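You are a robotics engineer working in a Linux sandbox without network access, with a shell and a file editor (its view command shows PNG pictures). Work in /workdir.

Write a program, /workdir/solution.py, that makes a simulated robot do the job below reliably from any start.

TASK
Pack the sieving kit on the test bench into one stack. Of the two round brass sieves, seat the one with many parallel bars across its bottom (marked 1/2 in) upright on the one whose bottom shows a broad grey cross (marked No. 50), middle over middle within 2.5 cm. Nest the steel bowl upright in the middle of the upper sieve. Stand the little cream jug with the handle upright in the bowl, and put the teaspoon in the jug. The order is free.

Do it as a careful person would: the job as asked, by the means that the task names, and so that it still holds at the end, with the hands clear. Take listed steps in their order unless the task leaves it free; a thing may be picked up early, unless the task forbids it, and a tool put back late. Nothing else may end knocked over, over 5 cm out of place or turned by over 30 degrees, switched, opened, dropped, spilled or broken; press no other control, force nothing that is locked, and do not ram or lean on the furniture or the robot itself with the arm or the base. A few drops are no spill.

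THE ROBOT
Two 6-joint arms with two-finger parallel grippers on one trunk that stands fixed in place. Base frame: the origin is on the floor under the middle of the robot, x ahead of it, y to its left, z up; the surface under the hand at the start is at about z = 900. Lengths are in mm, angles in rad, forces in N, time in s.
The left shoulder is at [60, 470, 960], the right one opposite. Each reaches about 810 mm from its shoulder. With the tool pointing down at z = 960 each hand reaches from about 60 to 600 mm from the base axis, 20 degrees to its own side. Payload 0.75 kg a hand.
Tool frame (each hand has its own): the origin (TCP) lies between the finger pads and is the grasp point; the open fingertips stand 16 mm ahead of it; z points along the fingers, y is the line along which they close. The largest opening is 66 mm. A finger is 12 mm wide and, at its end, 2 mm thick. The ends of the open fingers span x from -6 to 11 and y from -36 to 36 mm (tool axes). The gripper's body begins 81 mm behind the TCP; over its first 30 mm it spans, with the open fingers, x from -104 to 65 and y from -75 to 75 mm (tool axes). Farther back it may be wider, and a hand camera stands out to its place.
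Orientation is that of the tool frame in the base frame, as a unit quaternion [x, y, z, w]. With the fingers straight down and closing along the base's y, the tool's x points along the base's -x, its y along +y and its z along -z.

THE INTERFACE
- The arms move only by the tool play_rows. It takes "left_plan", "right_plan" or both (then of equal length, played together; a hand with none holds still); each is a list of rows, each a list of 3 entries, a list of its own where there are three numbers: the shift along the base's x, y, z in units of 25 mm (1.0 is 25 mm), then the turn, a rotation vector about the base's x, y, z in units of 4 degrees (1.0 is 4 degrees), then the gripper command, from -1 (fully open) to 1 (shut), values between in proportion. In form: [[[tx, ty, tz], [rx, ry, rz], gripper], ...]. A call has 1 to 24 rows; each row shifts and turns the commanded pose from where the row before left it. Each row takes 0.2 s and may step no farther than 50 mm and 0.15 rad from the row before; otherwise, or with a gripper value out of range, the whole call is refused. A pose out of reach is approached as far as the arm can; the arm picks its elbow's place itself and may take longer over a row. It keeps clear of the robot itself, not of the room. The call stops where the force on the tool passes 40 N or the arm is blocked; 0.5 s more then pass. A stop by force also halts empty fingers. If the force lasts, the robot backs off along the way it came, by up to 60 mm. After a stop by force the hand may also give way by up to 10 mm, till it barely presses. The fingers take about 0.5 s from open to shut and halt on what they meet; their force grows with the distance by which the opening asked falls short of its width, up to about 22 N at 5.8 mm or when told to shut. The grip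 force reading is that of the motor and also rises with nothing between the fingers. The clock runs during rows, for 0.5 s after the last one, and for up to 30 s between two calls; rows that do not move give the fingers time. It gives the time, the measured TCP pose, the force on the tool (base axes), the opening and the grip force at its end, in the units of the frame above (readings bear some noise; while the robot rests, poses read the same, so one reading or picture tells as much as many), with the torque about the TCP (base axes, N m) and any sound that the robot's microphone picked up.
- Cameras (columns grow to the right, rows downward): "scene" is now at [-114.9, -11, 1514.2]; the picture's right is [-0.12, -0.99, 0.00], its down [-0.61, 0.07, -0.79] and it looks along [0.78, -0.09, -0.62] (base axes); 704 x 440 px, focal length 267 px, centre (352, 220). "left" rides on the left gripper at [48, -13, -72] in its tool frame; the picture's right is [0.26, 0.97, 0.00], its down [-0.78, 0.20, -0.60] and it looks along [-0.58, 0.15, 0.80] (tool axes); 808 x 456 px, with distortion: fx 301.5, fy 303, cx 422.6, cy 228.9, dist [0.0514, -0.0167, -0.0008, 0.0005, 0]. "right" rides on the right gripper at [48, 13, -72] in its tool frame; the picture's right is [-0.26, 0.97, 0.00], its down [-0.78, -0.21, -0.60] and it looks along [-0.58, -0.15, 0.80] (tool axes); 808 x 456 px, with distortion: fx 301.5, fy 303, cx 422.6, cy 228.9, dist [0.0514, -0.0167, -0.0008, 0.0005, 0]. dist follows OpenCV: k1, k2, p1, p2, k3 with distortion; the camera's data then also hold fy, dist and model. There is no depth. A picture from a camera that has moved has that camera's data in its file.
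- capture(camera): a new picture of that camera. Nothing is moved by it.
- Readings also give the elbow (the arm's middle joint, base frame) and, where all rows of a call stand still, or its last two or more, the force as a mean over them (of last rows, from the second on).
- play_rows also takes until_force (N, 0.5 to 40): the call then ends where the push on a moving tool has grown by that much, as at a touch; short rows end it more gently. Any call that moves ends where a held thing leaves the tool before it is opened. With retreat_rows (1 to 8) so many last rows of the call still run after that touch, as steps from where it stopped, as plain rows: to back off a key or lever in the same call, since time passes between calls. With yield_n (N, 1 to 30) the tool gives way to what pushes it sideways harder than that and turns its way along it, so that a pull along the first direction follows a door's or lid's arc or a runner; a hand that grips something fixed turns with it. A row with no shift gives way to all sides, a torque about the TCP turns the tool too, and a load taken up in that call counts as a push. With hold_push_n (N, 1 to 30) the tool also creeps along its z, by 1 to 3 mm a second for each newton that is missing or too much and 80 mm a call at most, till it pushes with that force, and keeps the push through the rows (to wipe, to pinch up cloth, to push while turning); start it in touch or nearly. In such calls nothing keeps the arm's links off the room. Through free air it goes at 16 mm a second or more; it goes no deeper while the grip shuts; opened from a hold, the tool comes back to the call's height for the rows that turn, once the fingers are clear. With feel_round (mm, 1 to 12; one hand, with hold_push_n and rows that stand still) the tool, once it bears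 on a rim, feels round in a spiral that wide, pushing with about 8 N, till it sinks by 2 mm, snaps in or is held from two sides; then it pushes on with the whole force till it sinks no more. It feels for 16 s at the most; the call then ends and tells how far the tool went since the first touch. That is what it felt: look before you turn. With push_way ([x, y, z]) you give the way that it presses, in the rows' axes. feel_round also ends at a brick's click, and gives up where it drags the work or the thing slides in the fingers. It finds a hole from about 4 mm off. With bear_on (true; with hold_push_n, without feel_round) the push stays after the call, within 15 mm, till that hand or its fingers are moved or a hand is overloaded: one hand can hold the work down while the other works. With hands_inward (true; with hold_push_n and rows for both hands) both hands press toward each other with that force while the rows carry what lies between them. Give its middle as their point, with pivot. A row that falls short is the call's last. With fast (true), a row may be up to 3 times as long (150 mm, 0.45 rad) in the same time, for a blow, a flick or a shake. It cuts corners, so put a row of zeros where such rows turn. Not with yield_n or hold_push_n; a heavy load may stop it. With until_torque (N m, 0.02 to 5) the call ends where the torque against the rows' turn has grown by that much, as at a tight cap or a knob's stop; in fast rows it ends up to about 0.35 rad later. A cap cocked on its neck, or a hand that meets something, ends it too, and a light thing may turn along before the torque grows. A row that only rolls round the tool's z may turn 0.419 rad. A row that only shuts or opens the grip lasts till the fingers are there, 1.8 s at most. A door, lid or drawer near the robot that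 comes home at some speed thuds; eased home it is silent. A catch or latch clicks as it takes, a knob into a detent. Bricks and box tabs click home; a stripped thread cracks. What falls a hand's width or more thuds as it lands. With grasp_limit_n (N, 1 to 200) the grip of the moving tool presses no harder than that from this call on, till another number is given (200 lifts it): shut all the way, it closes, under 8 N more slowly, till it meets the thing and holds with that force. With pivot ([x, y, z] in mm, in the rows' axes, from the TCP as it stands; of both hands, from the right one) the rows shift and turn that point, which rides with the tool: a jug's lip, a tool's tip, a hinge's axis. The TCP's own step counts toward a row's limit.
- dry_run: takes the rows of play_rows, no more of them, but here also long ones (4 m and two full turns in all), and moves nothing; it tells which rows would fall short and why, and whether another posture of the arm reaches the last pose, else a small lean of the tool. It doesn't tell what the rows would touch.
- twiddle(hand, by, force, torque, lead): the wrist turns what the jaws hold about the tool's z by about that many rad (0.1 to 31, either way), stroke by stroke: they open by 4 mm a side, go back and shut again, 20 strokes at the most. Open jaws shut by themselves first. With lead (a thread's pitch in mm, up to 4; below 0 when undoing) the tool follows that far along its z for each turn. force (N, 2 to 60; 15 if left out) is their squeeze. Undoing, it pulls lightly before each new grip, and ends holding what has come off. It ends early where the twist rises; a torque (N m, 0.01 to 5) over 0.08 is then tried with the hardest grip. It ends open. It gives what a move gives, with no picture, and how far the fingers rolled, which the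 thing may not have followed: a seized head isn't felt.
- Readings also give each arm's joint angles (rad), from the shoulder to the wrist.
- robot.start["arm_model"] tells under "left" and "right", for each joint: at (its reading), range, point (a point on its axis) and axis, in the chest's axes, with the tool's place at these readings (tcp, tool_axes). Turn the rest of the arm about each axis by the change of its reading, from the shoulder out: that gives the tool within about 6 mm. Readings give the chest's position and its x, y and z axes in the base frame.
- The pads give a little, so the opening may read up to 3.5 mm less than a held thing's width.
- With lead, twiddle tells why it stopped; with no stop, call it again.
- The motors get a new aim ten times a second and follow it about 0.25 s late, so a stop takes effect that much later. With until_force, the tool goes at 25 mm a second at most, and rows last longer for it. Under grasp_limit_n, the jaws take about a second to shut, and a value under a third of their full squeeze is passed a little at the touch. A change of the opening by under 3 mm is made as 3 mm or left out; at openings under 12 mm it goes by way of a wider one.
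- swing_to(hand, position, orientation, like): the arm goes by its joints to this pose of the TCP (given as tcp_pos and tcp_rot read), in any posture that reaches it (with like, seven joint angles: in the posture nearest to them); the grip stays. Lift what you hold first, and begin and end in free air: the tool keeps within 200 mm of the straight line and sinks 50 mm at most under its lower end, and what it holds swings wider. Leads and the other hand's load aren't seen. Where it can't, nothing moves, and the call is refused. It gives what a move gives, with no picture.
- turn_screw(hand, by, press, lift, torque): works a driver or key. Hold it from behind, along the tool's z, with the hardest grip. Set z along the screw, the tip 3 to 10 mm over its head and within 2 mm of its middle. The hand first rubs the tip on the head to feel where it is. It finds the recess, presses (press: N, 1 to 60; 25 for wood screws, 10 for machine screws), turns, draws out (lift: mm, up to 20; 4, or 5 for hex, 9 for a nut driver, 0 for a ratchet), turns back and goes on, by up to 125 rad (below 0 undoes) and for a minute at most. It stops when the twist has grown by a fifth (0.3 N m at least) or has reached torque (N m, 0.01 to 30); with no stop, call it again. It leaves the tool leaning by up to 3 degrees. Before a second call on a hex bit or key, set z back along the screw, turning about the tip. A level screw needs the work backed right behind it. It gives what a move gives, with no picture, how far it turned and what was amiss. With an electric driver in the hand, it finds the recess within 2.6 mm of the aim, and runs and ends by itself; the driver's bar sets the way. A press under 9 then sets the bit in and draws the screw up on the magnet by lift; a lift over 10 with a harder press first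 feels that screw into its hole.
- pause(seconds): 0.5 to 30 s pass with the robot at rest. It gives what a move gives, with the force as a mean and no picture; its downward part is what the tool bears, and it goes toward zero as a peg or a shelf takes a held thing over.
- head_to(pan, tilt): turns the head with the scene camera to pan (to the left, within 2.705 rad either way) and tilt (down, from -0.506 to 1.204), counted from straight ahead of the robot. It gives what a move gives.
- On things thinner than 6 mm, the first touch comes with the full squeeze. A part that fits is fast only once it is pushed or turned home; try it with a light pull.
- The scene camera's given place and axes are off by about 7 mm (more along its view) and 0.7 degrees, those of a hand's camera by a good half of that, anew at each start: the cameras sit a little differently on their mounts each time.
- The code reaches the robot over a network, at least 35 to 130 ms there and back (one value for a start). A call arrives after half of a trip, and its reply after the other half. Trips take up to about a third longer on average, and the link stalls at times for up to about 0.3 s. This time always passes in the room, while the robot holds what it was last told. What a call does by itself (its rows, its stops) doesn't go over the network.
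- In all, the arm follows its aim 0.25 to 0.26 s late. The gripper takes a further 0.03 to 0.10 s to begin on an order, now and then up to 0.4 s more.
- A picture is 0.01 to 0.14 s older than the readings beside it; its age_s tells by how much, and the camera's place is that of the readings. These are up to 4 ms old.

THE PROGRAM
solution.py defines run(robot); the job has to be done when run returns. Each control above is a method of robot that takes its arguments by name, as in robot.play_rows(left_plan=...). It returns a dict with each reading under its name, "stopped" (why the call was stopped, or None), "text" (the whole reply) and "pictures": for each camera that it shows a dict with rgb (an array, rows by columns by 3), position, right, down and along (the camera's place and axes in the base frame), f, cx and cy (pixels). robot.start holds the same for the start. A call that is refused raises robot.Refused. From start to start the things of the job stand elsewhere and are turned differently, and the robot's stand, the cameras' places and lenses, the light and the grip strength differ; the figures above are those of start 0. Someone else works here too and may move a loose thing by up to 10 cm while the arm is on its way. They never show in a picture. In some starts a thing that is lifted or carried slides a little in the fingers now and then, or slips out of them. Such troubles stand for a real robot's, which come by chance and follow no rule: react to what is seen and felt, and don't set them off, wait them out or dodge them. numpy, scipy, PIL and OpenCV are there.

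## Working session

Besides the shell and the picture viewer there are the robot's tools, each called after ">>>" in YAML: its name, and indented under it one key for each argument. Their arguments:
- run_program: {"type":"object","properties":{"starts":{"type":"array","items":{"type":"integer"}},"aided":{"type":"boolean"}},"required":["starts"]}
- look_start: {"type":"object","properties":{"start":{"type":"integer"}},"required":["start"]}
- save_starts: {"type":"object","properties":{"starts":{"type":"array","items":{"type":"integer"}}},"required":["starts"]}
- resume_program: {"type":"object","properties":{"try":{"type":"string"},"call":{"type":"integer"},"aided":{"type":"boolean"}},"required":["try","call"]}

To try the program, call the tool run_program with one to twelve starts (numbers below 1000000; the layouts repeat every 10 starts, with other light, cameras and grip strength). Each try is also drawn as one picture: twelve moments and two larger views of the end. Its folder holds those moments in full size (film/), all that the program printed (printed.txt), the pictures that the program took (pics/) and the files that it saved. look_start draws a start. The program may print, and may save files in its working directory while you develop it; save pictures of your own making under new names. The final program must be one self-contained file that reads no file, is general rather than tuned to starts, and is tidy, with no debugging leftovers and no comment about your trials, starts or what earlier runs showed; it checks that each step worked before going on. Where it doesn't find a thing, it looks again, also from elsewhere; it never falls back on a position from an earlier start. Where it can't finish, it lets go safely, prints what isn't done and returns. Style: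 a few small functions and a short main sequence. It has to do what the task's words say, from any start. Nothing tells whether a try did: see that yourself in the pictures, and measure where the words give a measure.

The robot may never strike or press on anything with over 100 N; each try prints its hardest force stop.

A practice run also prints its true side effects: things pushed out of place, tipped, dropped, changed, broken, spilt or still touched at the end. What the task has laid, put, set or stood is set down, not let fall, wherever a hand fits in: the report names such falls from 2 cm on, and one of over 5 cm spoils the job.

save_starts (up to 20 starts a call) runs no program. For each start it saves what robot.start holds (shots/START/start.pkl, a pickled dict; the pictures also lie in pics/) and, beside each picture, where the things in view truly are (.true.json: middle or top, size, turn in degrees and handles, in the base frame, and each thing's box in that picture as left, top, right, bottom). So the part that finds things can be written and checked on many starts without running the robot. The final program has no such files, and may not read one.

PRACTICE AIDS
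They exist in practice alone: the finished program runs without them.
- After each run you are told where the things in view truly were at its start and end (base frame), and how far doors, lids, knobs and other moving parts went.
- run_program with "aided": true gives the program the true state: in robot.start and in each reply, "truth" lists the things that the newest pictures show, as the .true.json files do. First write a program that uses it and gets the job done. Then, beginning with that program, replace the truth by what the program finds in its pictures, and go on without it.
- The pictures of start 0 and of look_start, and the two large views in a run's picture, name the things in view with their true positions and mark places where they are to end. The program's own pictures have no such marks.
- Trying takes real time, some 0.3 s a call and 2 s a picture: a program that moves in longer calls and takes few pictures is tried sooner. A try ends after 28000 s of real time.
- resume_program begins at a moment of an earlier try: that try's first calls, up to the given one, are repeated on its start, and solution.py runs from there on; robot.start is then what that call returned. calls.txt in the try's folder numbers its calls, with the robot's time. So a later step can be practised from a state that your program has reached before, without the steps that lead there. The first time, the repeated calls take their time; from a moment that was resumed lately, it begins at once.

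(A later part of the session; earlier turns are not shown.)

View /tmp/a.png

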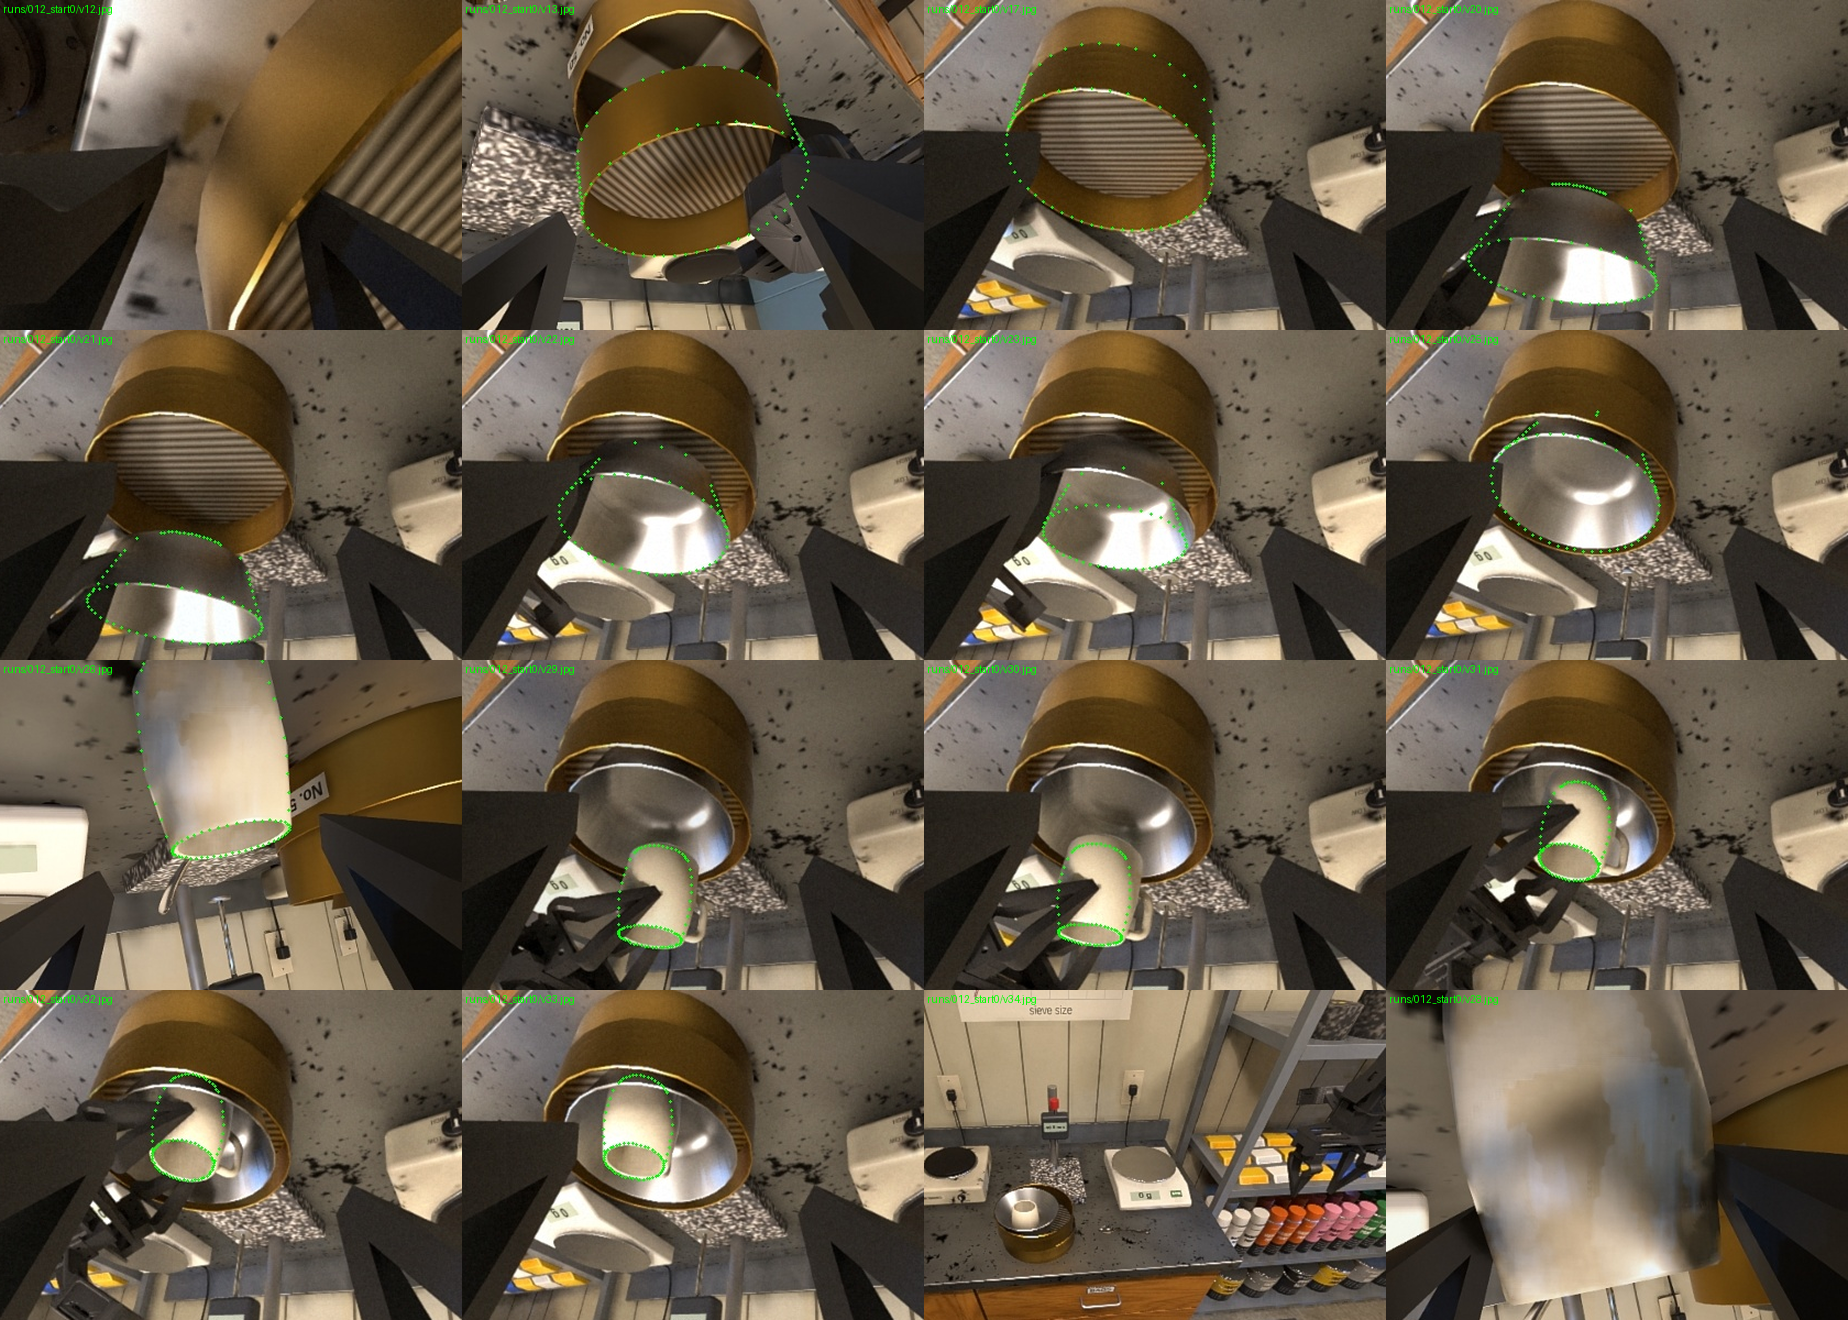

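```bash
cd /workdir; ls; ls dev; wc -l dev/sol.py; cat dev/sol.py
```

```text
dev
pics
runs
shots
solution.py
start0
__pycache__
cam.py
crop.py
dv.py
efit.py
fing.py
mock.py
mont.py
mot.py
sol.py
t1.py
t2.py
t3.py
t4.py
t5.py
t6.py
t7.py
t8.py
tap.py
vis.py
wrap.py
xlib.py
571 dev/sol.py
"""Packs the sieving kit into one stack: spoon in jug, sieve on sieve, bowl in sieve, jug in bowl.

Things are found by matching their outlines to the edges in a picture: roughly with the head's camera,
then closely with the camera of the hand that takes them. The other hand's camera watches each setting down.
A pose is the foot of a thing (x, y, z), its lean (about x, about y) and its heading, in mm and rad.
"""
import itertools
from collections import namedtuple

import cv2
import numpy as np
from scipy.spatial.transform import Rotation as Rot

BENCH = 900.0
UP = np.array([0.0, 0.0, 1.0])
DOWN = Rot.from_quat([0, 1, 0, 0])
REACH = 570.0  # comfortable distance from shoulder to wrist
WRIST = 200.0  # from wrist to TCP
RNG = np.random.default_rng(0)
note = print


class Setback(Exception):
    """A step did not work and has to begin again with a new look."""


def heading(angle):
    return np.stack([np.cos(angle), np.sin(angle), 0 * angle], -1)


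def bearing(vector):
    return np.arctan2(vector[1], vector[0])


def apart(a, b):
    return np.linalg.norm(a[..., :2] - b[..., :2], axis=-1)


def upright(foot, way=0.0):
    return np.r_[foot[:3], 0, 0, way]


def leaning(poses):
    return Rot.from_rotvec(poses[..., 3:] * [1, 1, 0])


def tool(yaw, tilt=0.0, lean=0.0):
    """Fingers down, closing across yaw, tilted forward along yaw and leant to its left."""
    return Rot.from_euler('ZXY', [yaw, lean, -tilt]) * DOWN


# Seeing

def sample(image, pixels):
    flat = pixels.astype(np.float32).reshape(len(pixels), -1, 2)
    parts = [cv2.remap(image, flat[k:k + 30000], None, cv2.INTER_LINEAR) for k in range(0, len(flat), 30000)]
    return np.concatenate(parts).reshape(pixels.shape[:-1] + image.shape[2:])


class View:
    """A picture with its camera, and the direction of its edges from coarse to fine."""

    def __init__(self, picture, eye, axes, blurs, hidden=()):
        self.rgb, self.eye, self.axes = picture['rgb'], eye, axes
        self.focal = np.array([picture['f'], picture.get('fy', picture['f'])])
        self.centre = np.array([picture['cx'], picture['cy']])
        self.bend = picture.get('dist', (0, 0))[:2]
        image = cv2.GaussianBlur(np.sqrt(self.rgb.astype(np.float32) / 255), (0, 0), 0.7)
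        gx, gy = cv2.Sobel(image, -1, 1, 0) / 8, cv2.Sobel(image, -1, 0, 1) / 8
        field = np.dstack([(gx * gx - gy * gy).sum(2), (2 * gx * gy).sum(2)])
        field /= (gx * gx + gy * gy).sum(2, keepdims=True) + 0.02 ** 2
        for points in hidden:
            cv2.fillConvexPoly(field, cv2.convexHull(self.pixels(points).astype(np.int32)), (0, 0))
        self.edges = [cv2.GaussianBlur(field, (0, 0), blur) for blur in blurs]

    def pixels(self, points):
        local = (points - self.eye) @ self.axes
        flat = local[..., :2] / np.maximum(local[..., 2:], 1)
        r2 = np.minimum((flat * flat).sum(-1, keepdims=True), 3)
        return flat * (1 + self.bend[0] * r2 + self.bend[1] * r2 * r2) * self.focal + self.centre

    def along(self, lines, level):
        """For each piece of the lines, how clearly an edge runs along it (-1 to 1)."""
        uv = self.pixels(lines)
        du, dv = np.moveaxis(np.diff(uv, axis=-2), -1, 0)
        edge = sample(self.edges[level], (uv[..., 1:, :] + uv[..., :-1, :]) / 2)
        return (edge[..., 0] * (dv * dv - du * du) - edge[..., 1] * 2 * du * dv) / (du * du + dv * dv + 1e-6)


def camera(picture):
    axes = np.array([picture['right'], picture['down'], picture['along']], float).T
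    return np.array(picture['position'], float), axes


def placed(points, poses):
    turn = (leaning(poses) * Rot.from_rotvec(poses[:, 5:] * UP)).as_matrix()
    return points @ turn.transpose(0, 2, 1) + poses[:, None, :3]


class Vessel:
    """A round thing, given by its radius over its height; its outline is the rim, two flanks and the foot."""
    spread = np.array([6, 6, 8, 0.05, 0.05, 0])

    def __init__(self, name, profile, flanks, least):
        z, r = np.array(profile, float).T
        self.name, self.flanks, self.least = name, flanks, least
        self.height, self.rim, self.radius = z[-1], r[-1], r.max()
        self.z = np.linspace(0, self.height, 11)
        self.r = np.interp(self.z, z, r)
        self.slope = np.gradient(self.r, self.z)

    def match(self, view, poses, level):
        turn = leaning(poses).as_matrix()
        eye = np.einsum('nji,nj->ni', turn, view.eye - poses[:, :3])
        near, distance = np.arctan2(eye[:, 1:2], eye[:, :1]), np.hypot(eye[:, :1], eye[:, 1:2])
        graze = (self.r + self.slope * (eye[:, 2:] - self.z)) / distance
        half = np.arccos(np.clip(graze, -1, 1))
        flank = (np.abs(graze[:, 1:]) < 1) * self.flanks * self.height / self.rim
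        curves = [(near + np.linspace(-np.pi, np.pi, 49), self.rim, self.height, np.ones((len(poses), 48))),
                  (near + half, self.r, self.z, flank), (near - half, self.r, self.z, flank),
                  (near + half[:, :1] * np.linspace(-1, 1, 17), self.r[0], 0, half[:, :1] * np.full(16, self.flanks))]
        total = weight = 0
        for angle, r, z, share in curves:
            points = heading(angle) * np.reshape(r, (-1, 1)) + UP * np.reshape(z, (-1, 1))
            total = total + (view.along(points @ turn.transpose(0, 2, 1) + poses[:, None, :3], level) * share).sum(1)
            weight = weight + share.sum(1)
        return total / weight


def stroke(start, end, side, count):
    return np.c_[np.linspace(start, end, count), np.full(count, side), np.full(count, 7)]


def oval(length, width, angles):
    return np.c_[46 + length * np.cos(angles), width * np.sin(angles), np.full(len(angles), 9)]


class Spoon:
    """The teaspoon lying on the bench, its scoop toward its heading."""
    name, least, height, radius = 'teaspoon', 0.2, 14, 15
    spread = np.array([3, 3, 5, 0.01, 0.01, 0.04])
    handle = np.array([(19, 2.1, 13), (10, 1.8, 12), (2, 1.8, 10), (-6, 2, 9), (-14, 2.3, 8), (-22, 2.7, 7),
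                       (-30, 3.1, 6), (-38, 3.5, 6), (-46, 3.8, 5), (-55, 4.2, 5), (-63, 4.2, 4), (-68, 3.1, 3),
                       (-70, 0, 3)])
    handle = np.r_[handle, handle[-2::-1] * [1, -1, 1]]
    scoop = oval(24, 14.5, np.linspace(-2.9, 2.9, 25))

    def match(self, view, poses, level):
        parts = [view.along(placed(part, poses), level).mean(1) for part in (self.handle, self.scoop)]
        return (np.mean(parts, 0) + np.min(parts, 0)) / 2


SIEVE = Vessel('sieve', [(0, 100), (52, 100)], 0.7, 0.3)
BOWL = Vessel('bowl', [(0, 50), (6, 58), (61, 77)], 0.2, 0.3)
JUG = Vessel('jug', [(0, 26), (4, 28.5), (30, 31.7), (43, 31.5), (75, 26.8)], 0.7, 0.3)
SPOON = Spoon()


def climb(score, start, spread, count=250, rounds=15):
    """Cross-entropy search for the best score(trials, level), from coarse edges to fine ones."""
    best = mean = start
    cov = np.diag(np.square(spread))
    for k in range(rounds):
        trials = RNG.multivariate_normal(mean, cov, count)
        trials[0] = best
        scores = score(trials, 3 * k // rounds)
        elite = trials[np.argsort(-scores)[:count // 10]]
        best, mean, cov = elite[0], elite.mean(0), 0.3 * cov + 0.7 * np.cov(elite.T)
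    return best, scores.max()


def grid(pose, xs, ys, ways=(0,)):
    return pose + np.stack(np.meshgrid(xs, ys, [0], [0], [0], ways), -1).reshape(-1, 6)


def peaks(poses, scores, count, distance):
    found = []
    while len(found) < count and len(poses):
        found.append(poses[scores.argmax()])
        keep = apart(poses, found[-1]) > distance
        poses, scores = poses[keep], scores[keep]
    return found


def find(view, shape, guess, reach, ways=(0,), loose=1.0):
    """The pose within reach of the guess at which the shape fits the picture best."""
    def score(poses, level):
        rise, lean = (poses[:, 2] - guess[2]) / 60, np.linalg.norm(poses[:, 3:5] - guess[3:5], axis=1) / 0.5
        return shape.match(view, poses, level) - 0.3 * (rise ** 2 + lean ** 2) / loose ** 2

    steps = np.arange(-reach, reach + 1, 4)
    poses = grid(guess, steps, steps, ways)
    scores = np.concatenate([score(poses[k:k + 5000], 0) for k in range(0, len(poses), 5000)])
    fits = [climb(score, start, shape.spread * loose) for start in peaks(poses, scores, 6, 8)]
    pose, quality = max(fits, key=lambda fit: fit[1])
    note('    find', shape.name, 'q %.2f' % quality, 'off', np.round(pose[:3] - guess[:3], 1), 'lean', np.degrees(pose[3:]).round(1),
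         'n', sum(f[1] > quality - 0.03 for f in fits))
    view.fits = getattr(view, 'fits', []) + [(shape, pose)]
    if quality < shape.least:
        raise Setback(f'the {shape.name} is not where it was expected')
    return pose


def bench_grid(step, taken, margin):
    poses = grid(upright(BENCH * UP), np.arange(300, 610, step), np.arange(-540, 480, step))
    for shape, pose in taken:
        poses = poses[apart(poses, pose) > shape.radius + margin]
    return poses


def scan(view, shape, taken):
    """The best place for the shape on the bench, clear of the things already found."""
    poses = bench_grid(5, taken, shape.radius - 25)
    starts = peaks(poses, shape.match(view, poses, 1), 4, 30)
    fits = [climb(lambda p, level: shape.match(view, p, level), start, [4, 4, 0, 0, 0, 0], 100, 6) for start in starts]
    pose, quality = max(fits, key=lambda fit: fit[1])
    note('    scan', shape.name, pose[:2].round(), sorted([round(float(f[1]), 2) for f in fits])[::-1])
    view.fits = getattr(view, 'fits', []) + [(shape, pose)]
    if quality < 0.3:
        raise Setback(f'no {shape.name} in sight')
    return pose


def scan_spoon(view, taken):
    """Likely places of the spoon: a line and an oval that are lighter or warmer than the plain bench round them."""
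    ground = np.log(cv2.medianBlur(view.rgb, 21) + np.float32(8))
    change = np.log(cv2.GaussianBlur(view.rgb.astype(np.float32), (0, 0), 0.5) + 8) - ground
    warmth = cv2.GaussianBlur(change[..., 0] - change[..., 2], (0, 0), 0.7)
    shine = np.clip(np.maximum(change.mean(2) / 0.25, warmth / 0.15), 0, 1)
    marks = np.maximum(shine, np.clip(-change.mean(2) / 0.4, 0, 1))
    scoop = np.r_[oval(17, 10, np.linspace(0, 5.65, 10)), stroke(36, 56, 0, 3)]
    around = np.r_[stroke(-66, 10, 13, 8), stroke(-66, 10, -13, 8), stroke(-100, -82, 0, 3),
                   oval(35, 24, np.linspace(-2.2, 2.2, 11))]
    places, found = bench_grid(3.5, taken, 8), []
    for way in np.radians(np.arange(0, 360, 5)):
        def seen(image, points, poses):
            return sample(image, view.pixels(placed(points, upright(0 * UP, way)[None]) + poses[:, None, :3]))

        line = seen(shine, stroke(-66, 18, 0, 12), places).mean(1)
        best = np.argsort(-line)[:1500]
        poses = places[best] + upright(0 * UP, way)
        shade = seen(ground, around, poses)
        uneven = np.abs(shade - np.median(shade, 1, keepdims=True)).mean((1, 2))
        scores = line[best] + seen(shine, scoop, poses).mean(1) - 2 * seen(marks, around, poses).mean(1) - 2 * uneven
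        found.append(np.c_[poses, scores])
    found = np.concatenate(found)
    found = found[found[:, 6] > 0.6]
    best = peaks(found, found[:, 6], 3, 60)
    note('    scan spoon', [(int(p[0]), int(p[1]), int(np.degrees(p[5])), round(float(p[6]), 2)) for p in best])
    return [pose[:6] for pose in best]


def floor_contrast(view, sieve):
    """How much the sieve's bottom varies in broad patches: much for the cross, little for the bars."""
    floor = grid(upright(4 * UP), np.arange(-96, 97, 2), np.arange(-96, 97, 2))[:, :3].reshape(97, 97, 3)
    ray = view.eye - sieve[:3] - floor
    seen = (apart(floor, UP) < 88) & (apart(floor + ray * 48 / ray[..., 2:], UP) < 90)
    grey = np.log(sample(view.rgb, view.pixels(floor + sieve[:3])).mean(-1) + 5.0)
    broad = cv2.GaussianBlur(grey * seen, (0, 0), 3.5) / (cv2.GaussianBlur(1.0 * seen, (0, 0), 3.5) + 1e-6)
    return broad[seen].std()


def handle_way(view, jug):
    """The direction in which a loop of the jug's own colour stands out from it."""
    body = np.median(sample(view.rgb, view.pixels(jug[:3] + 45 * UP + 10 * heading(np.arange(7.0)))), 0)
    change = np.log((view.rgb + 8.0) / (body + 8))
    cream = np.exp(-(np.minimum(change.mean(2), 0) / 0.45) ** 2 - ((change[..., 0] - change[..., 2]) / 0.15) ** 2)
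    loop = np.array([(38, 0, 60), (45, 0, 60), (51, 0, 55), (54, 0, 46), (54, 0, 36), (53, 0, 26), (46, 0, 20)])
    poses = grid(upright(jug), [0], [0], np.radians(np.arange(0, 360, 5)))
    seen = sample(cream, view.pixels(placed(loop, poses)))
    stands_out = (seen - np.maximum(np.roll(seen, 4, 0), np.roll(seen, -4, 0))).clip(0).mean(1)
    return poses[stands_out.argmax(), 5]


# Moving

class Arm:
    """One arm with its hand camera. Its pictures correct the camera's seat and the tool's read orientation."""
    finger = np.array([(16.1, 42.9, -12.5), (9.8, 33, 14.8), (0, 33, 14.8), (-13.9, 37, -22.5)])
    finger_bulk = np.array([(12, -1, 17), (-2, -1, 17), (20, 12, -12), (26, 60, -45), (-24, 2, -45), (-24, 60, -45)])

    def __init__(self, robot, name, readings):
        self.robot, self.name, self.readings = robot, name, readings
        self.shoulder = np.array([60, 470 if name == 'left' else -470, 960.0])
        self.opening, self.skew = 66, Rot.identity()
        self.seat, self.finger_edges = np.zeros(3), []
        self.calibrate(robot.start['pictures'][name])

    @property
    def at(self):
        return np.array(self.readings[self.name + '_tcp_pos'], float)

    @property
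    def turn(self):
        return self.skew * Rot.from_quat(self.readings[self.name + '_tcp_rot'])

    @property
    def gap(self):
        return self.readings[self.name + '_finger_gap']

    def move(self, to=None, turn=None, opening=None, step=35, rest=0, **options):
        """One straight move from where the tool is; False if it was stopped."""
        shift = np.zeros(3) if to is None else to - self.at
        spin = np.zeros(3) if turn is None else self.skew.inv().apply((turn * self.turn.inv()).as_rotvec())
        self.opening = self.opening if opening is None else opening
        grip = 1 - self.opening / 33
        count = int(np.clip(np.ceil(max(np.linalg.norm(shift) / step, np.linalg.norm(spin) / 0.14)), 1, 24 - rest))
        rows = [[list(shift / count / 25), list(np.degrees(spin) / count / 4), grip]] * count
        rows += [[[0, 0, 0], [0, 0, 0], grip]] * rest
        self.readings.update(self.robot.play_rows(**{self.name + '_plan': rows}, **options))
        return not self.readings['stopped']

    def go(self, to, turn=None, within=6, **options):
        """Moves, and makes up for what the soft joints leave undone."""
        turn = self.turn if turn is None else turn
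        for _ in range(4):
            if not self.move(to, turn, **options):
                raise Setback(self.readings['stopped'])
            if np.linalg.norm(to - self.at) < within and (turn * self.turn.inv()).magnitude() < within / 100:
                return

    def touch_down(self, depth):
        """Sinks until the tool, or what it holds, bears on something."""
        return not self.move(self.at - depth * UP, step=4, until_force=6)

    def park(self):
        home = self.shoulder + [190, 0, 200]
        if self.at[2] < 1070:
            self.move(np.r_[self.at[:2], 1090])
        if apart(self.at, home) > 30:
            self.move(home, DOWN, opening=66, step=45)

    def view(self, picture, seat, hidden=()):
        eye, axes = camera(picture)
        eye = self.at + self.skew.apply(eye - self.at) + self.turn.apply(seat)
        return View(picture, eye, self.skew.as_matrix() @ axes, (6, 3, 1.2), hidden)

    def calibrate(self, picture):
        """Finds the camera's seat from the open fingers' outline, which stays put from picture to picture."""
        view = self.view(picture, np.zeros(3))
        self.finger_edges.append(view.edges)
        view.edges = np.mean(self.finger_edges, 0)
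        steps = np.r_[np.linspace(0, 1, 13, False), np.linspace(1, 2, 6, False), np.linspace(2, 3, 14)]
        edge = np.stack([np.interp(steps, range(4), axis) for axis in self.finger.T], -1)
        outline, axes = np.stack([edge, edge * [1, -1, 1]]), self.turn.as_matrix().T

        def score(seats, level):
            return view.along((outline - seats[:, None, None]) @ axes + self.at, level).mean((1, 2))

        self.seat, q = max((climb(score, start, [5, 5, 5]) for start in (self.seat, np.zeros(3))), key=lambda fit: fit[1])
        note('    seat', self.name, self.seat.round(1), round(q, 2))

    def look(self):
        picture = self.robot.capture(camera=self.name)['pictures'][self.name]
        if self.gap > 64 and len(self.finger_edges) < 4:
            self.calibrate(picture)
        bulk = self.finger_bulk + [0, self.gap / 2, 0]
        view = self.view(picture, self.seat, [self.at + self.turn.apply(bulk * [1, side, 1]) for side in (1, -1)])
        VIEWS.append(view)
        return view

    def sight(self, shape, guess, reach, ways=(0,)):
        """Finds a standing thing; the lean that it seems to have is taken as the tool's own error."""
        pose = find(self.look(), shape, upright(guess, guess[5]), reach, ways)
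        level = leaning(pose).inv()
        if (level * self.skew).magnitude() > 0.25:
            raise Setback(f'the {shape.name} does not stand upright')
        self.skew = level * self.skew
        return upright(self.at + level.apply(pose[:3] - self.at), pose[5])


VIEWS = []


class Grip(namedtuple('Grip', 'offset tilt lean opening')):
    """How a hand holds a thing: the TCP's offset from its foot (forward, left, up) and the tool's slant."""

    def pose(self, foot, yaw):
        return foot[:3] + Rot.from_rotvec(yaw * UP).apply(self.offset), tool(yaw, self.tilt, self.lean)


def awkwardness(arm, grip, foot, yaw, rise, obstacles):
    """A cost for stretching, twisting, coming from the bench's crowded back, or nearing the obstacles."""
    at, turn = grip.pose(foot, yaw)
    half = grip.opening / 2
    hull = np.array([(5, half + 3, 15), (12, half + 10, -5), (-8, half + 10, -5), (18, half + 18, -25),
                     (-15, half + 18, -25), (27, half + 27, -55), (-27, half + 27, -55), (28, 77, -81), (-28, 77, -81),
                     (28, 40, -81), (-28, 40, -81), (28, 0, -81), (-28, 0, -81), (62, 20, -72), (-115, 30, -100)])
    points = at + turn.apply(np.r_[hull, hull * [1, -1, 1]])
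    depth = max([0] + [np.minimum(radius - apart(points, top), top[2] - points[:, 2]).max() + 8
                       for top, radius in obstacles])
    stretch = np.linalg.norm(at + rise * UP - turn.apply(WRIST * UP) - arm.shoulder) - REACH
    twist = np.angle(np.exp(1j * (yaw - bearing(at - arm.shoulder))))
    behind = (at[0] - foot[0] + apart(at, foot)) / 30
    return depth / 2 + max(stretch, 0) / 4 + twist ** 2 / 2 + twist ** 6 / 50 + behind + 3 * grip.tilt


def plan(arm, grips, start, goal, carry, obstacles, yaws=np.radians(np.arange(-180, 180, 10))):
    """The best grip, with the yaws for taking the thing and for setting it down."""
    def options(grip):
        take = min((awkwardness(arm, grip, start, yaw, carry - start[2], obstacles), yaw) for yaw in yaws)
        put = min((awkwardness(arm, grip, goal, yaw, carry - goal[2], ()), yaw)
                  for yaw in np.radians(np.arange(-180, 180, 10)))
        return take[0] + put[0], grip, take[1], put[1]

    best = min(map(options, grips), key=lambda option: option[0])
    note('    plan %.1f' % best[0], best[1].offset, np.degrees([best[1].tilt, best[2], best[3]]).round())
    return best[1:]


def rim_grips(radius, height, lean):
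    return [Grip((0, side * radius, height), tilt, -side * lean, 40)
            for side, tilt in itertools.product((1, -1), np.radians([0, 15, 30, 42]))]


GRIPS = {SIEVE: rim_grips(99, 30, 0.17), BOWL: rim_grips(73, 50, 0.31),
         JUG: [Grip((2, 0, 58), tilt, 0, 66) for tilt in np.radians([35, 40, 45, 50])]}


# The job

class Job:
    def __init__(self, robot):
        self.robot, readings = robot, dict(robot.start)
        self.arms = [Arm(robot, name, readings) for name in ('left', 'right')]
        self.where = {}

    def hands_for(self, pose):
        return sorted(self.arms, key=lambda arm: apart(arm.shoulder, pose[:3]))

    def overview(self, attempt):
        for arm in self.arms:
            arm.park()
        self.robot.head_to(pan=[-0.1, -0.3, 0.1][attempt % 3], tilt=0.8)
        picture = self.robot.capture(camera='scene')['pictures']['scene']
        view = View(picture, *camera(picture), (2, 1.2, 0.7))
        VIEWS.append(view)
        return view

    def survey(self, attempt):
        view = self.overview(attempt)
        first = scan(view, SIEVE, [])
        sieves = sorted([first, scan(view, SIEVE, [(SIEVE, first)])], key=lambda pose: floor_contrast(view, pose))
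        taken = [(SIEVE, pose) for pose in sieves]
        for shape in (JUG, BOWL):
            taken.append((shape, scan(view, shape, taken)))
        taken[2][1][5] = handle_way(view, taken[2][1])
        self.where = dict(zip(('bars', 'cross', 'jug', 'bowl'), taken))
        return view

    def obstacles(self, but):
        return [(pose[:3] + shape.height * UP, shape.radius) for name, (shape, pose) in self.where.items() if name != but]

    def spoon_into_jug(self, attempt):
        view = self.survey(attempt)
        spoon, jug = scan_spoon(view, self.where.values())[0], self.where['jug'][1]
        arm = self.hands_for(spoon)[0]

        def plan_spoon(spoon):
            hold = spoon[:3] - 22 * heading(spoon[5])
            grips = [Grip((0, 0, 15), tilt, 0, 24) for tilt in np.radians([0, 10, 20, 30, 40])]
            return plan(arm, grips, hold, jug, BENCH + 195, self.obstacles(None), spoon[5] + np.array([0, np.pi]))

        grip, take, put = plan_spoon(spoon)
        arm.go(jug[:3] + 150 * UP - (40 + 150 * np.tan(grip.tilt)) * heading(take), tool(take, grip.tilt), within=12)
        jug = arm.sight(JUG, jug, 110)
        arm.go(spoon[:3] + 125 * UP - (35 + 125 * np.tan(grip.tilt)) * heading(take), tool(take, grip.tilt), within=12)
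        spoon = arm.sight(SPOON, upright(np.r_[spoon[:2], jug[2]], spoon[5]), 60, np.radians(np.arange(-16, 17, 4)))
        grip, take, put = plan_spoon(spoon)
        for height in (45, 20):
            turn = tool(take, grip.tilt)
            at = spoon[:3] - 22 * heading(spoon[5]) - turn.apply([5, 0, 15])
            arm.go(at + height * UP, turn, within=3, opening=30 if height > 30 else 24)
            if height > 30:
                spoon = arm.sight(SPOON, spoon, 12)
        note('touch', arm.touch_down(45))
        floor = arm.at
        arm.move(opening=0, rest=6, grasp_limit_n=1.5)
        arm.look()
        arm.move(floor + 55 * UP + 15 * heading(spoon[5]), step=10)
        self.robot.show('spoon')
        arm.go(floor + 104 * UP + 15 * heading(spoon[5]), step=8, within=6)
        self.robot.show('spoon')
        arm.look()
        arm.move(rest=3, grasp_limit_n=200)
        self.robot.show('spoon')
        arm.look()
        arm.go(floor + 185 * UP + 15 * heading(spoon[5]), step=15, within=8)
        self.robot.show('spoon')
        turn = tool(put, grip.tilt)
        tips = turn.apply([5, 0, 12])
        over = np.r_[jug[:2] - tips[:2], floor[2] + 185]
        arm.go(over - 45 * heading(put), turn, step=15)
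        jug = arm.sight(JUG, jug, 110)
        over = np.r_[jug[:2] - tips[:2], floor[2] + 185]
        arm.go(over, turn, step=15, within=3)
        self.robot.show('spoon')
        arm.look()
        arm.go(over - 75 * UP, step=12, within=4)
        self.robot.show('spoon')
        arm.move(rest=2, grasp_limit_n=1.5)
        arm.go(over - 100 * UP + 27 * heading(put), step=8)
        self.robot.show('spoon')
        arm.move(opening=30, rest=3, grasp_limit_n=200)
        arm.go(arm.at + 50 * UP - 20 * heading(put), opening=66, within=12)
        arm.go(jug[:3] + 200 * UP - (50 + 200 * np.tan(grip.tilt)) * heading(put), within=12)
        arm.sight(JUG, jug, 30)
        self.robot.show('spoon')
        self.spoon_way = put

    def stack(self, name, base_name, seat, carry):
        shape, pose = self.where[name]
        base_shape, base = self.where[base_name]
        arm, watcher = self.hands_for(pose)
        goal = base[:3] + seat * UP
        obstacles = self.obstacles(name)
        if shape is JUG:
            obstacles += [(pose[:3] + 46 * heading(pose[5]) + 62 * UP, 14), (pose[:3] + 40 * heading(self.spoon_way) + 130 * UP, 20)]
        grip, take, put = plan(arm, GRIPS[shape], pose, goal, carry, obstacles)
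        way = bearing(base[:3] - watcher.shoulder)
        watcher.go(goal - 190 * heading(way) + 215 * UP, tool(way, 0.52), within=15)
        seen_base = watcher.sight(base_shape, base, 110)
        back, up = (75, 105) if shape is JUG else (85 + 100 * grip.tilt, 170)
        arm.go(pose[:3] - back * heading(take) + (up + 60) * UP, tool(take, grip.tilt), within=20)
        arm.go(pose[:3] - back * heading(take) + up * UP, tool(take, grip.tilt), within=12)
        pose = arm.sight(shape, pose, 110)
        at, turn = grip.pose(pose, take)
        if shape is JUG:
            arm.go(at - turn.apply(55 * UP), turn, within=3)
            pose = arm.sight(shape, pose, 12)
            at, turn = grip.pose(pose, take)
        else:
            arm.go(at - turn.apply(90 * UP), turn, within=12)
        arm.go(at - turn.apply(45 * UP), turn, within=3 if shape is JUG else 6, opening=grip.opening)
        arm.go(at, turn, within=4, step=12)
        arm.look()
        arm.move(opening=0, rest=4)
        self.robot.show(shape.name)
        held = Rot.from_rotvec((put - take) * UP).apply(pose[:3] - arm.at)
        arm.go(at + (carry - BENCH) * UP, turn, step=15, within=8)
        self.robot.show(shape.name)
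        arm.go(np.r_[goal[:2], carry] - held, grip.pose(goal, put)[1], step=20, within=8)
        want = seen_base[:3] + seat * UP - (6 * heading(pose[5] + put - take) if shape is JUG else 0)
        shift = seen_base[:3] - base[:3]
        for height in (carry - goal[2], 25, 25):
            seen = find(watcher.look(), shape, upright(arm.at + held + shift), 32, loose=1.5)
            shift = seen[:3] - arm.at - held
            self.robot.show(shape.name)
            note('   off', (seen[:3] - want).round(1))
            if height == 25 and apart(seen[:3], want) < 4:
                break
            arm.go(arm.at + want + height * UP - seen[:3], step=12, within=3)
        note('touch', arm.touch_down(seen[2] - want[2] + 30))
        seen = find(watcher.look(), shape, upright(want), 24, loose=1.5)
        self.robot.show(shape.name)
        arm.move(opening=66 if shape is JUG else 22, rest=3)
        arm.go(arm.at - arm.turn.apply(70 * UP), step=12, within=12)
        arm.park()
        seen = find(watcher.look(), shape, upright(want), 40)
        note('   end off', (seen[:3] - seen_base[:3]).round(1))
        self.robot.show(shape.name)
        self.where[name] = shape, upright(seen[:3] - seen_base[:3] + base[:3])


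def run(robot):
    job = Job(robot)
    job.spoon_into_jug(0)
    job.stack('bars', 'cross', 52, BENCH + 95)
    job.stack('bowl', 'bars', 4, BENCH + 160)
    job.stack('jug', 'bowl', 2, BENCH + 145)
    job.overview(0)
```

```bash
cd /workdir; cat dev/wrap.py; echo ------; cat dev/tap.py; echo ------; cat dev/mock.py; echo -----; cat dev/dv.py
```

```text
import sys; sys.path.insert(0,'/workdir/dev')
import traceback, sol, dv, cv2
from tap import Tap
def run(robot):
    robot=Tap(robot); out=open('notes.txt','w',buffering=1)
    so=sys.stdout; sys.stdout=out
    try: sol.run(robot)
    except Exception: print('\n'.join(l for l in traceback.format_exc().split('\n') if 'File' in l or not l.startswith(' '))[-500:]); print(traceback.format_exc().split('\n')[-2][:150],file=so)
    sys.stdout=so
    robot.save()
    for k,v in enumerate(sol.VIEWS): cv2.imwrite('v%02d.jpg'%k,dv.overlay(v,getattr(v,'fits',[]),1,None,str(k)))
------
import numpy as np
import pickle as _pickle
class Tap:
    def __init__(s,robot,verbose=True):
        s._r=robot; s.start=robot.start; s.Refused=robot.Refused; s.log=[('start',{},{k:v for k,v in robot.start.items() if k!='pictures'})]; s.verbose=verbose; s.truth=robot.start.get('truth'); s.n=0
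    def __getattr__(s,k):
        def call(**kw):
            r=getattr(s._r,k)(**kw); s.n+=1
            s.log.append((k,kw,{a:b for a,b in r.items() if a!='pictures'}))
            if r.get('truth'): s.truth=r['truth']
            if k=='play_rows' and s.verbose:
                for h in('left','right'):
                    if h+'_plan' in kw:
                        P=kw[h+'_plan']; d=np.sum([p[0] for p in P],0)*25
                        extra=[l for l in r['text'].split('\n') if not any(l.startswith(q) for q in('time','left','right','chest','head','stop'))]
                        print(' #%d'%s.n,h[0],'d',np.round(d).astype(int),'at',np.round(r[h+'_tcp_pos']).astype(int),'F',np.round(r[h+'_contact_force']).astype(int),'gap',r[h+'_finger_gap'],r[h+'_grasp_force'],(r['stopped'] or '').split('): ')[-1][:40],extra or '')
            return r
        return call
    def get(s,name): return sorted([t for t in s.truth if name in t['name']],key=lambda t:-t['centre'][1])
    def show(s,name,cam='scene'):
        s.capture(camera=cam); print('   #%d true'%s.n,[(t['centre'],t.get('yaw'),t.get('tilt'),t.get('foot_top_z')) for t in s.get(name)])
    def save(s): _pickle.dump(s.log,open('log.pkl','wb'))
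------
import sys; sys.path.insert(0,'/workdir/dev')
import sol, pickle, numpy as np
from scipy.spatial.transform import Rotation as Rot
class Mock:
    class Refused(Exception): pass
    def __init__(s,n): s.start=pickle.load(open('/workdir/shots/%d/start.pkl'%n,'rb')); s.r={k:v for k,v in s.start.items() if k!='pictures'}; s.calls=0; s.worst=0
    def head_to(s,**k): return s.r
    def show(s,*a): pass
    def capture(s,camera): return dict(pictures=s.start['pictures'])
    def play_rows(s,**k):
        s.calls+=1; s.r['stopped']=None
        for h in('left','right'):
            for t,w,g in k.get(h+'_plan',[]):
                assert np.linalg.norm(t)<=2 and np.radians(np.linalg.norm(w)*4)<=0.15,(t,w)
                s.r[h+'_tcp_pos']=np.array(s.r[h+'_tcp_pos'])+25*np.array(t); R=Rot.from_rotvec(np.radians(w)*4)*Rot.from_quat(s.r[h+'_tcp_rot']); s.r[h+'_tcp_rot']=R.as_quat(); s.r[h+'_finger_gap']=max((1-g)*33,5)
                d=np.linalg.norm(s.r[h+'_tcp_pos']-R.apply([0,0,200])-[60,470 if h=='left' else -470,960])
                if d>590 and d>s.worst: s.worst=d; s.where=(h,s.calls,s.r[h+'_tcp_pos'].round(),round(d))
        if 'until_force' in k: s.r['stopped']='touch'
        return s.r
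sol.find=lambda view,shape,guess,*a,**k: guess.copy()
sol.Arm.calibrate=lambda *a:None
sol.note=lambda *a: print(*a,end=' |') if 'plan' in a[0] else None
for n in map(int,sys.argv[1:]):
    m=Mock(n); print(n,end='')
    try: sol.run(m)
    except sol.Setback as e: print('SETBACK',e,end='')
    print(m.calls,getattr(m,'where',''))
-----
import sys; sys.path.insert(0,'/workdir/dev')
import numpy as np, cv2, json, pickle, glob, os
def load(png):
    pic=json.load(open(png[:-4]+'.json')); pic['rgb']=cv2.imread(png)[...,::-1].copy(); return pic
class Spy:
    """records the lines that a match draws"""
    def __init__(s,v): s.v=v; s.L=[]
    def __getattr__(s,k): return getattr(s.v,k)
    def along(s,lines,level): s.L.append(s.v.pixels(lines)); return s.v.along(lines,level)
def overlay(v,items,scale=2,box=None,text=''):
    im=cv2.resize(np.clip(v.rgb,0,255).astype(np.uint8)[...,::-1],None,fx=scale,fy=scale,interpolation=cv2.INTER_CUBIC)
    for k,(shape,pose) in enumerate(items):
        s=Spy(v); shape.match(s,np.array([pose],float),2)
        for L in s.L:
            for u,w in L.reshape(-1,2):
                if abs(u)<3000 and abs(w)<3000: cv2.circle(im,(int(round((u+.5)*scale-.5)),int(round((w+.5)*scale-.5))),1,[(0,255,0),(0,0,255),(255,255,0),(255,0,255),(0,255,255)][k%5],-1)
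    if box is not None: im=im[int(box[1]*scale):int(box[3]*scale),int(box[0]*scale):int(box[2]*scale)].copy()
    cv2.putText(im,text,(3,12),0,0.45,(0,255,0))
    return im
def sheet(ims,cols,out='/tmp/a.png'):
    h=max(i.shape[0] for i in ims); w=max(i.shape[1] for i in ims)
    M=np.zeros((h*((len(ims)+cols-1)//cols),w*cols,3),np.uint8)
    for k,i in enumerate(ims): M[(k//cols)*h:(k//cols)*h+i.shape[0],(k%cols)*w:(k%cols)*w+i.shape[1]]=i
    cv2.imwrite(out,M)
```

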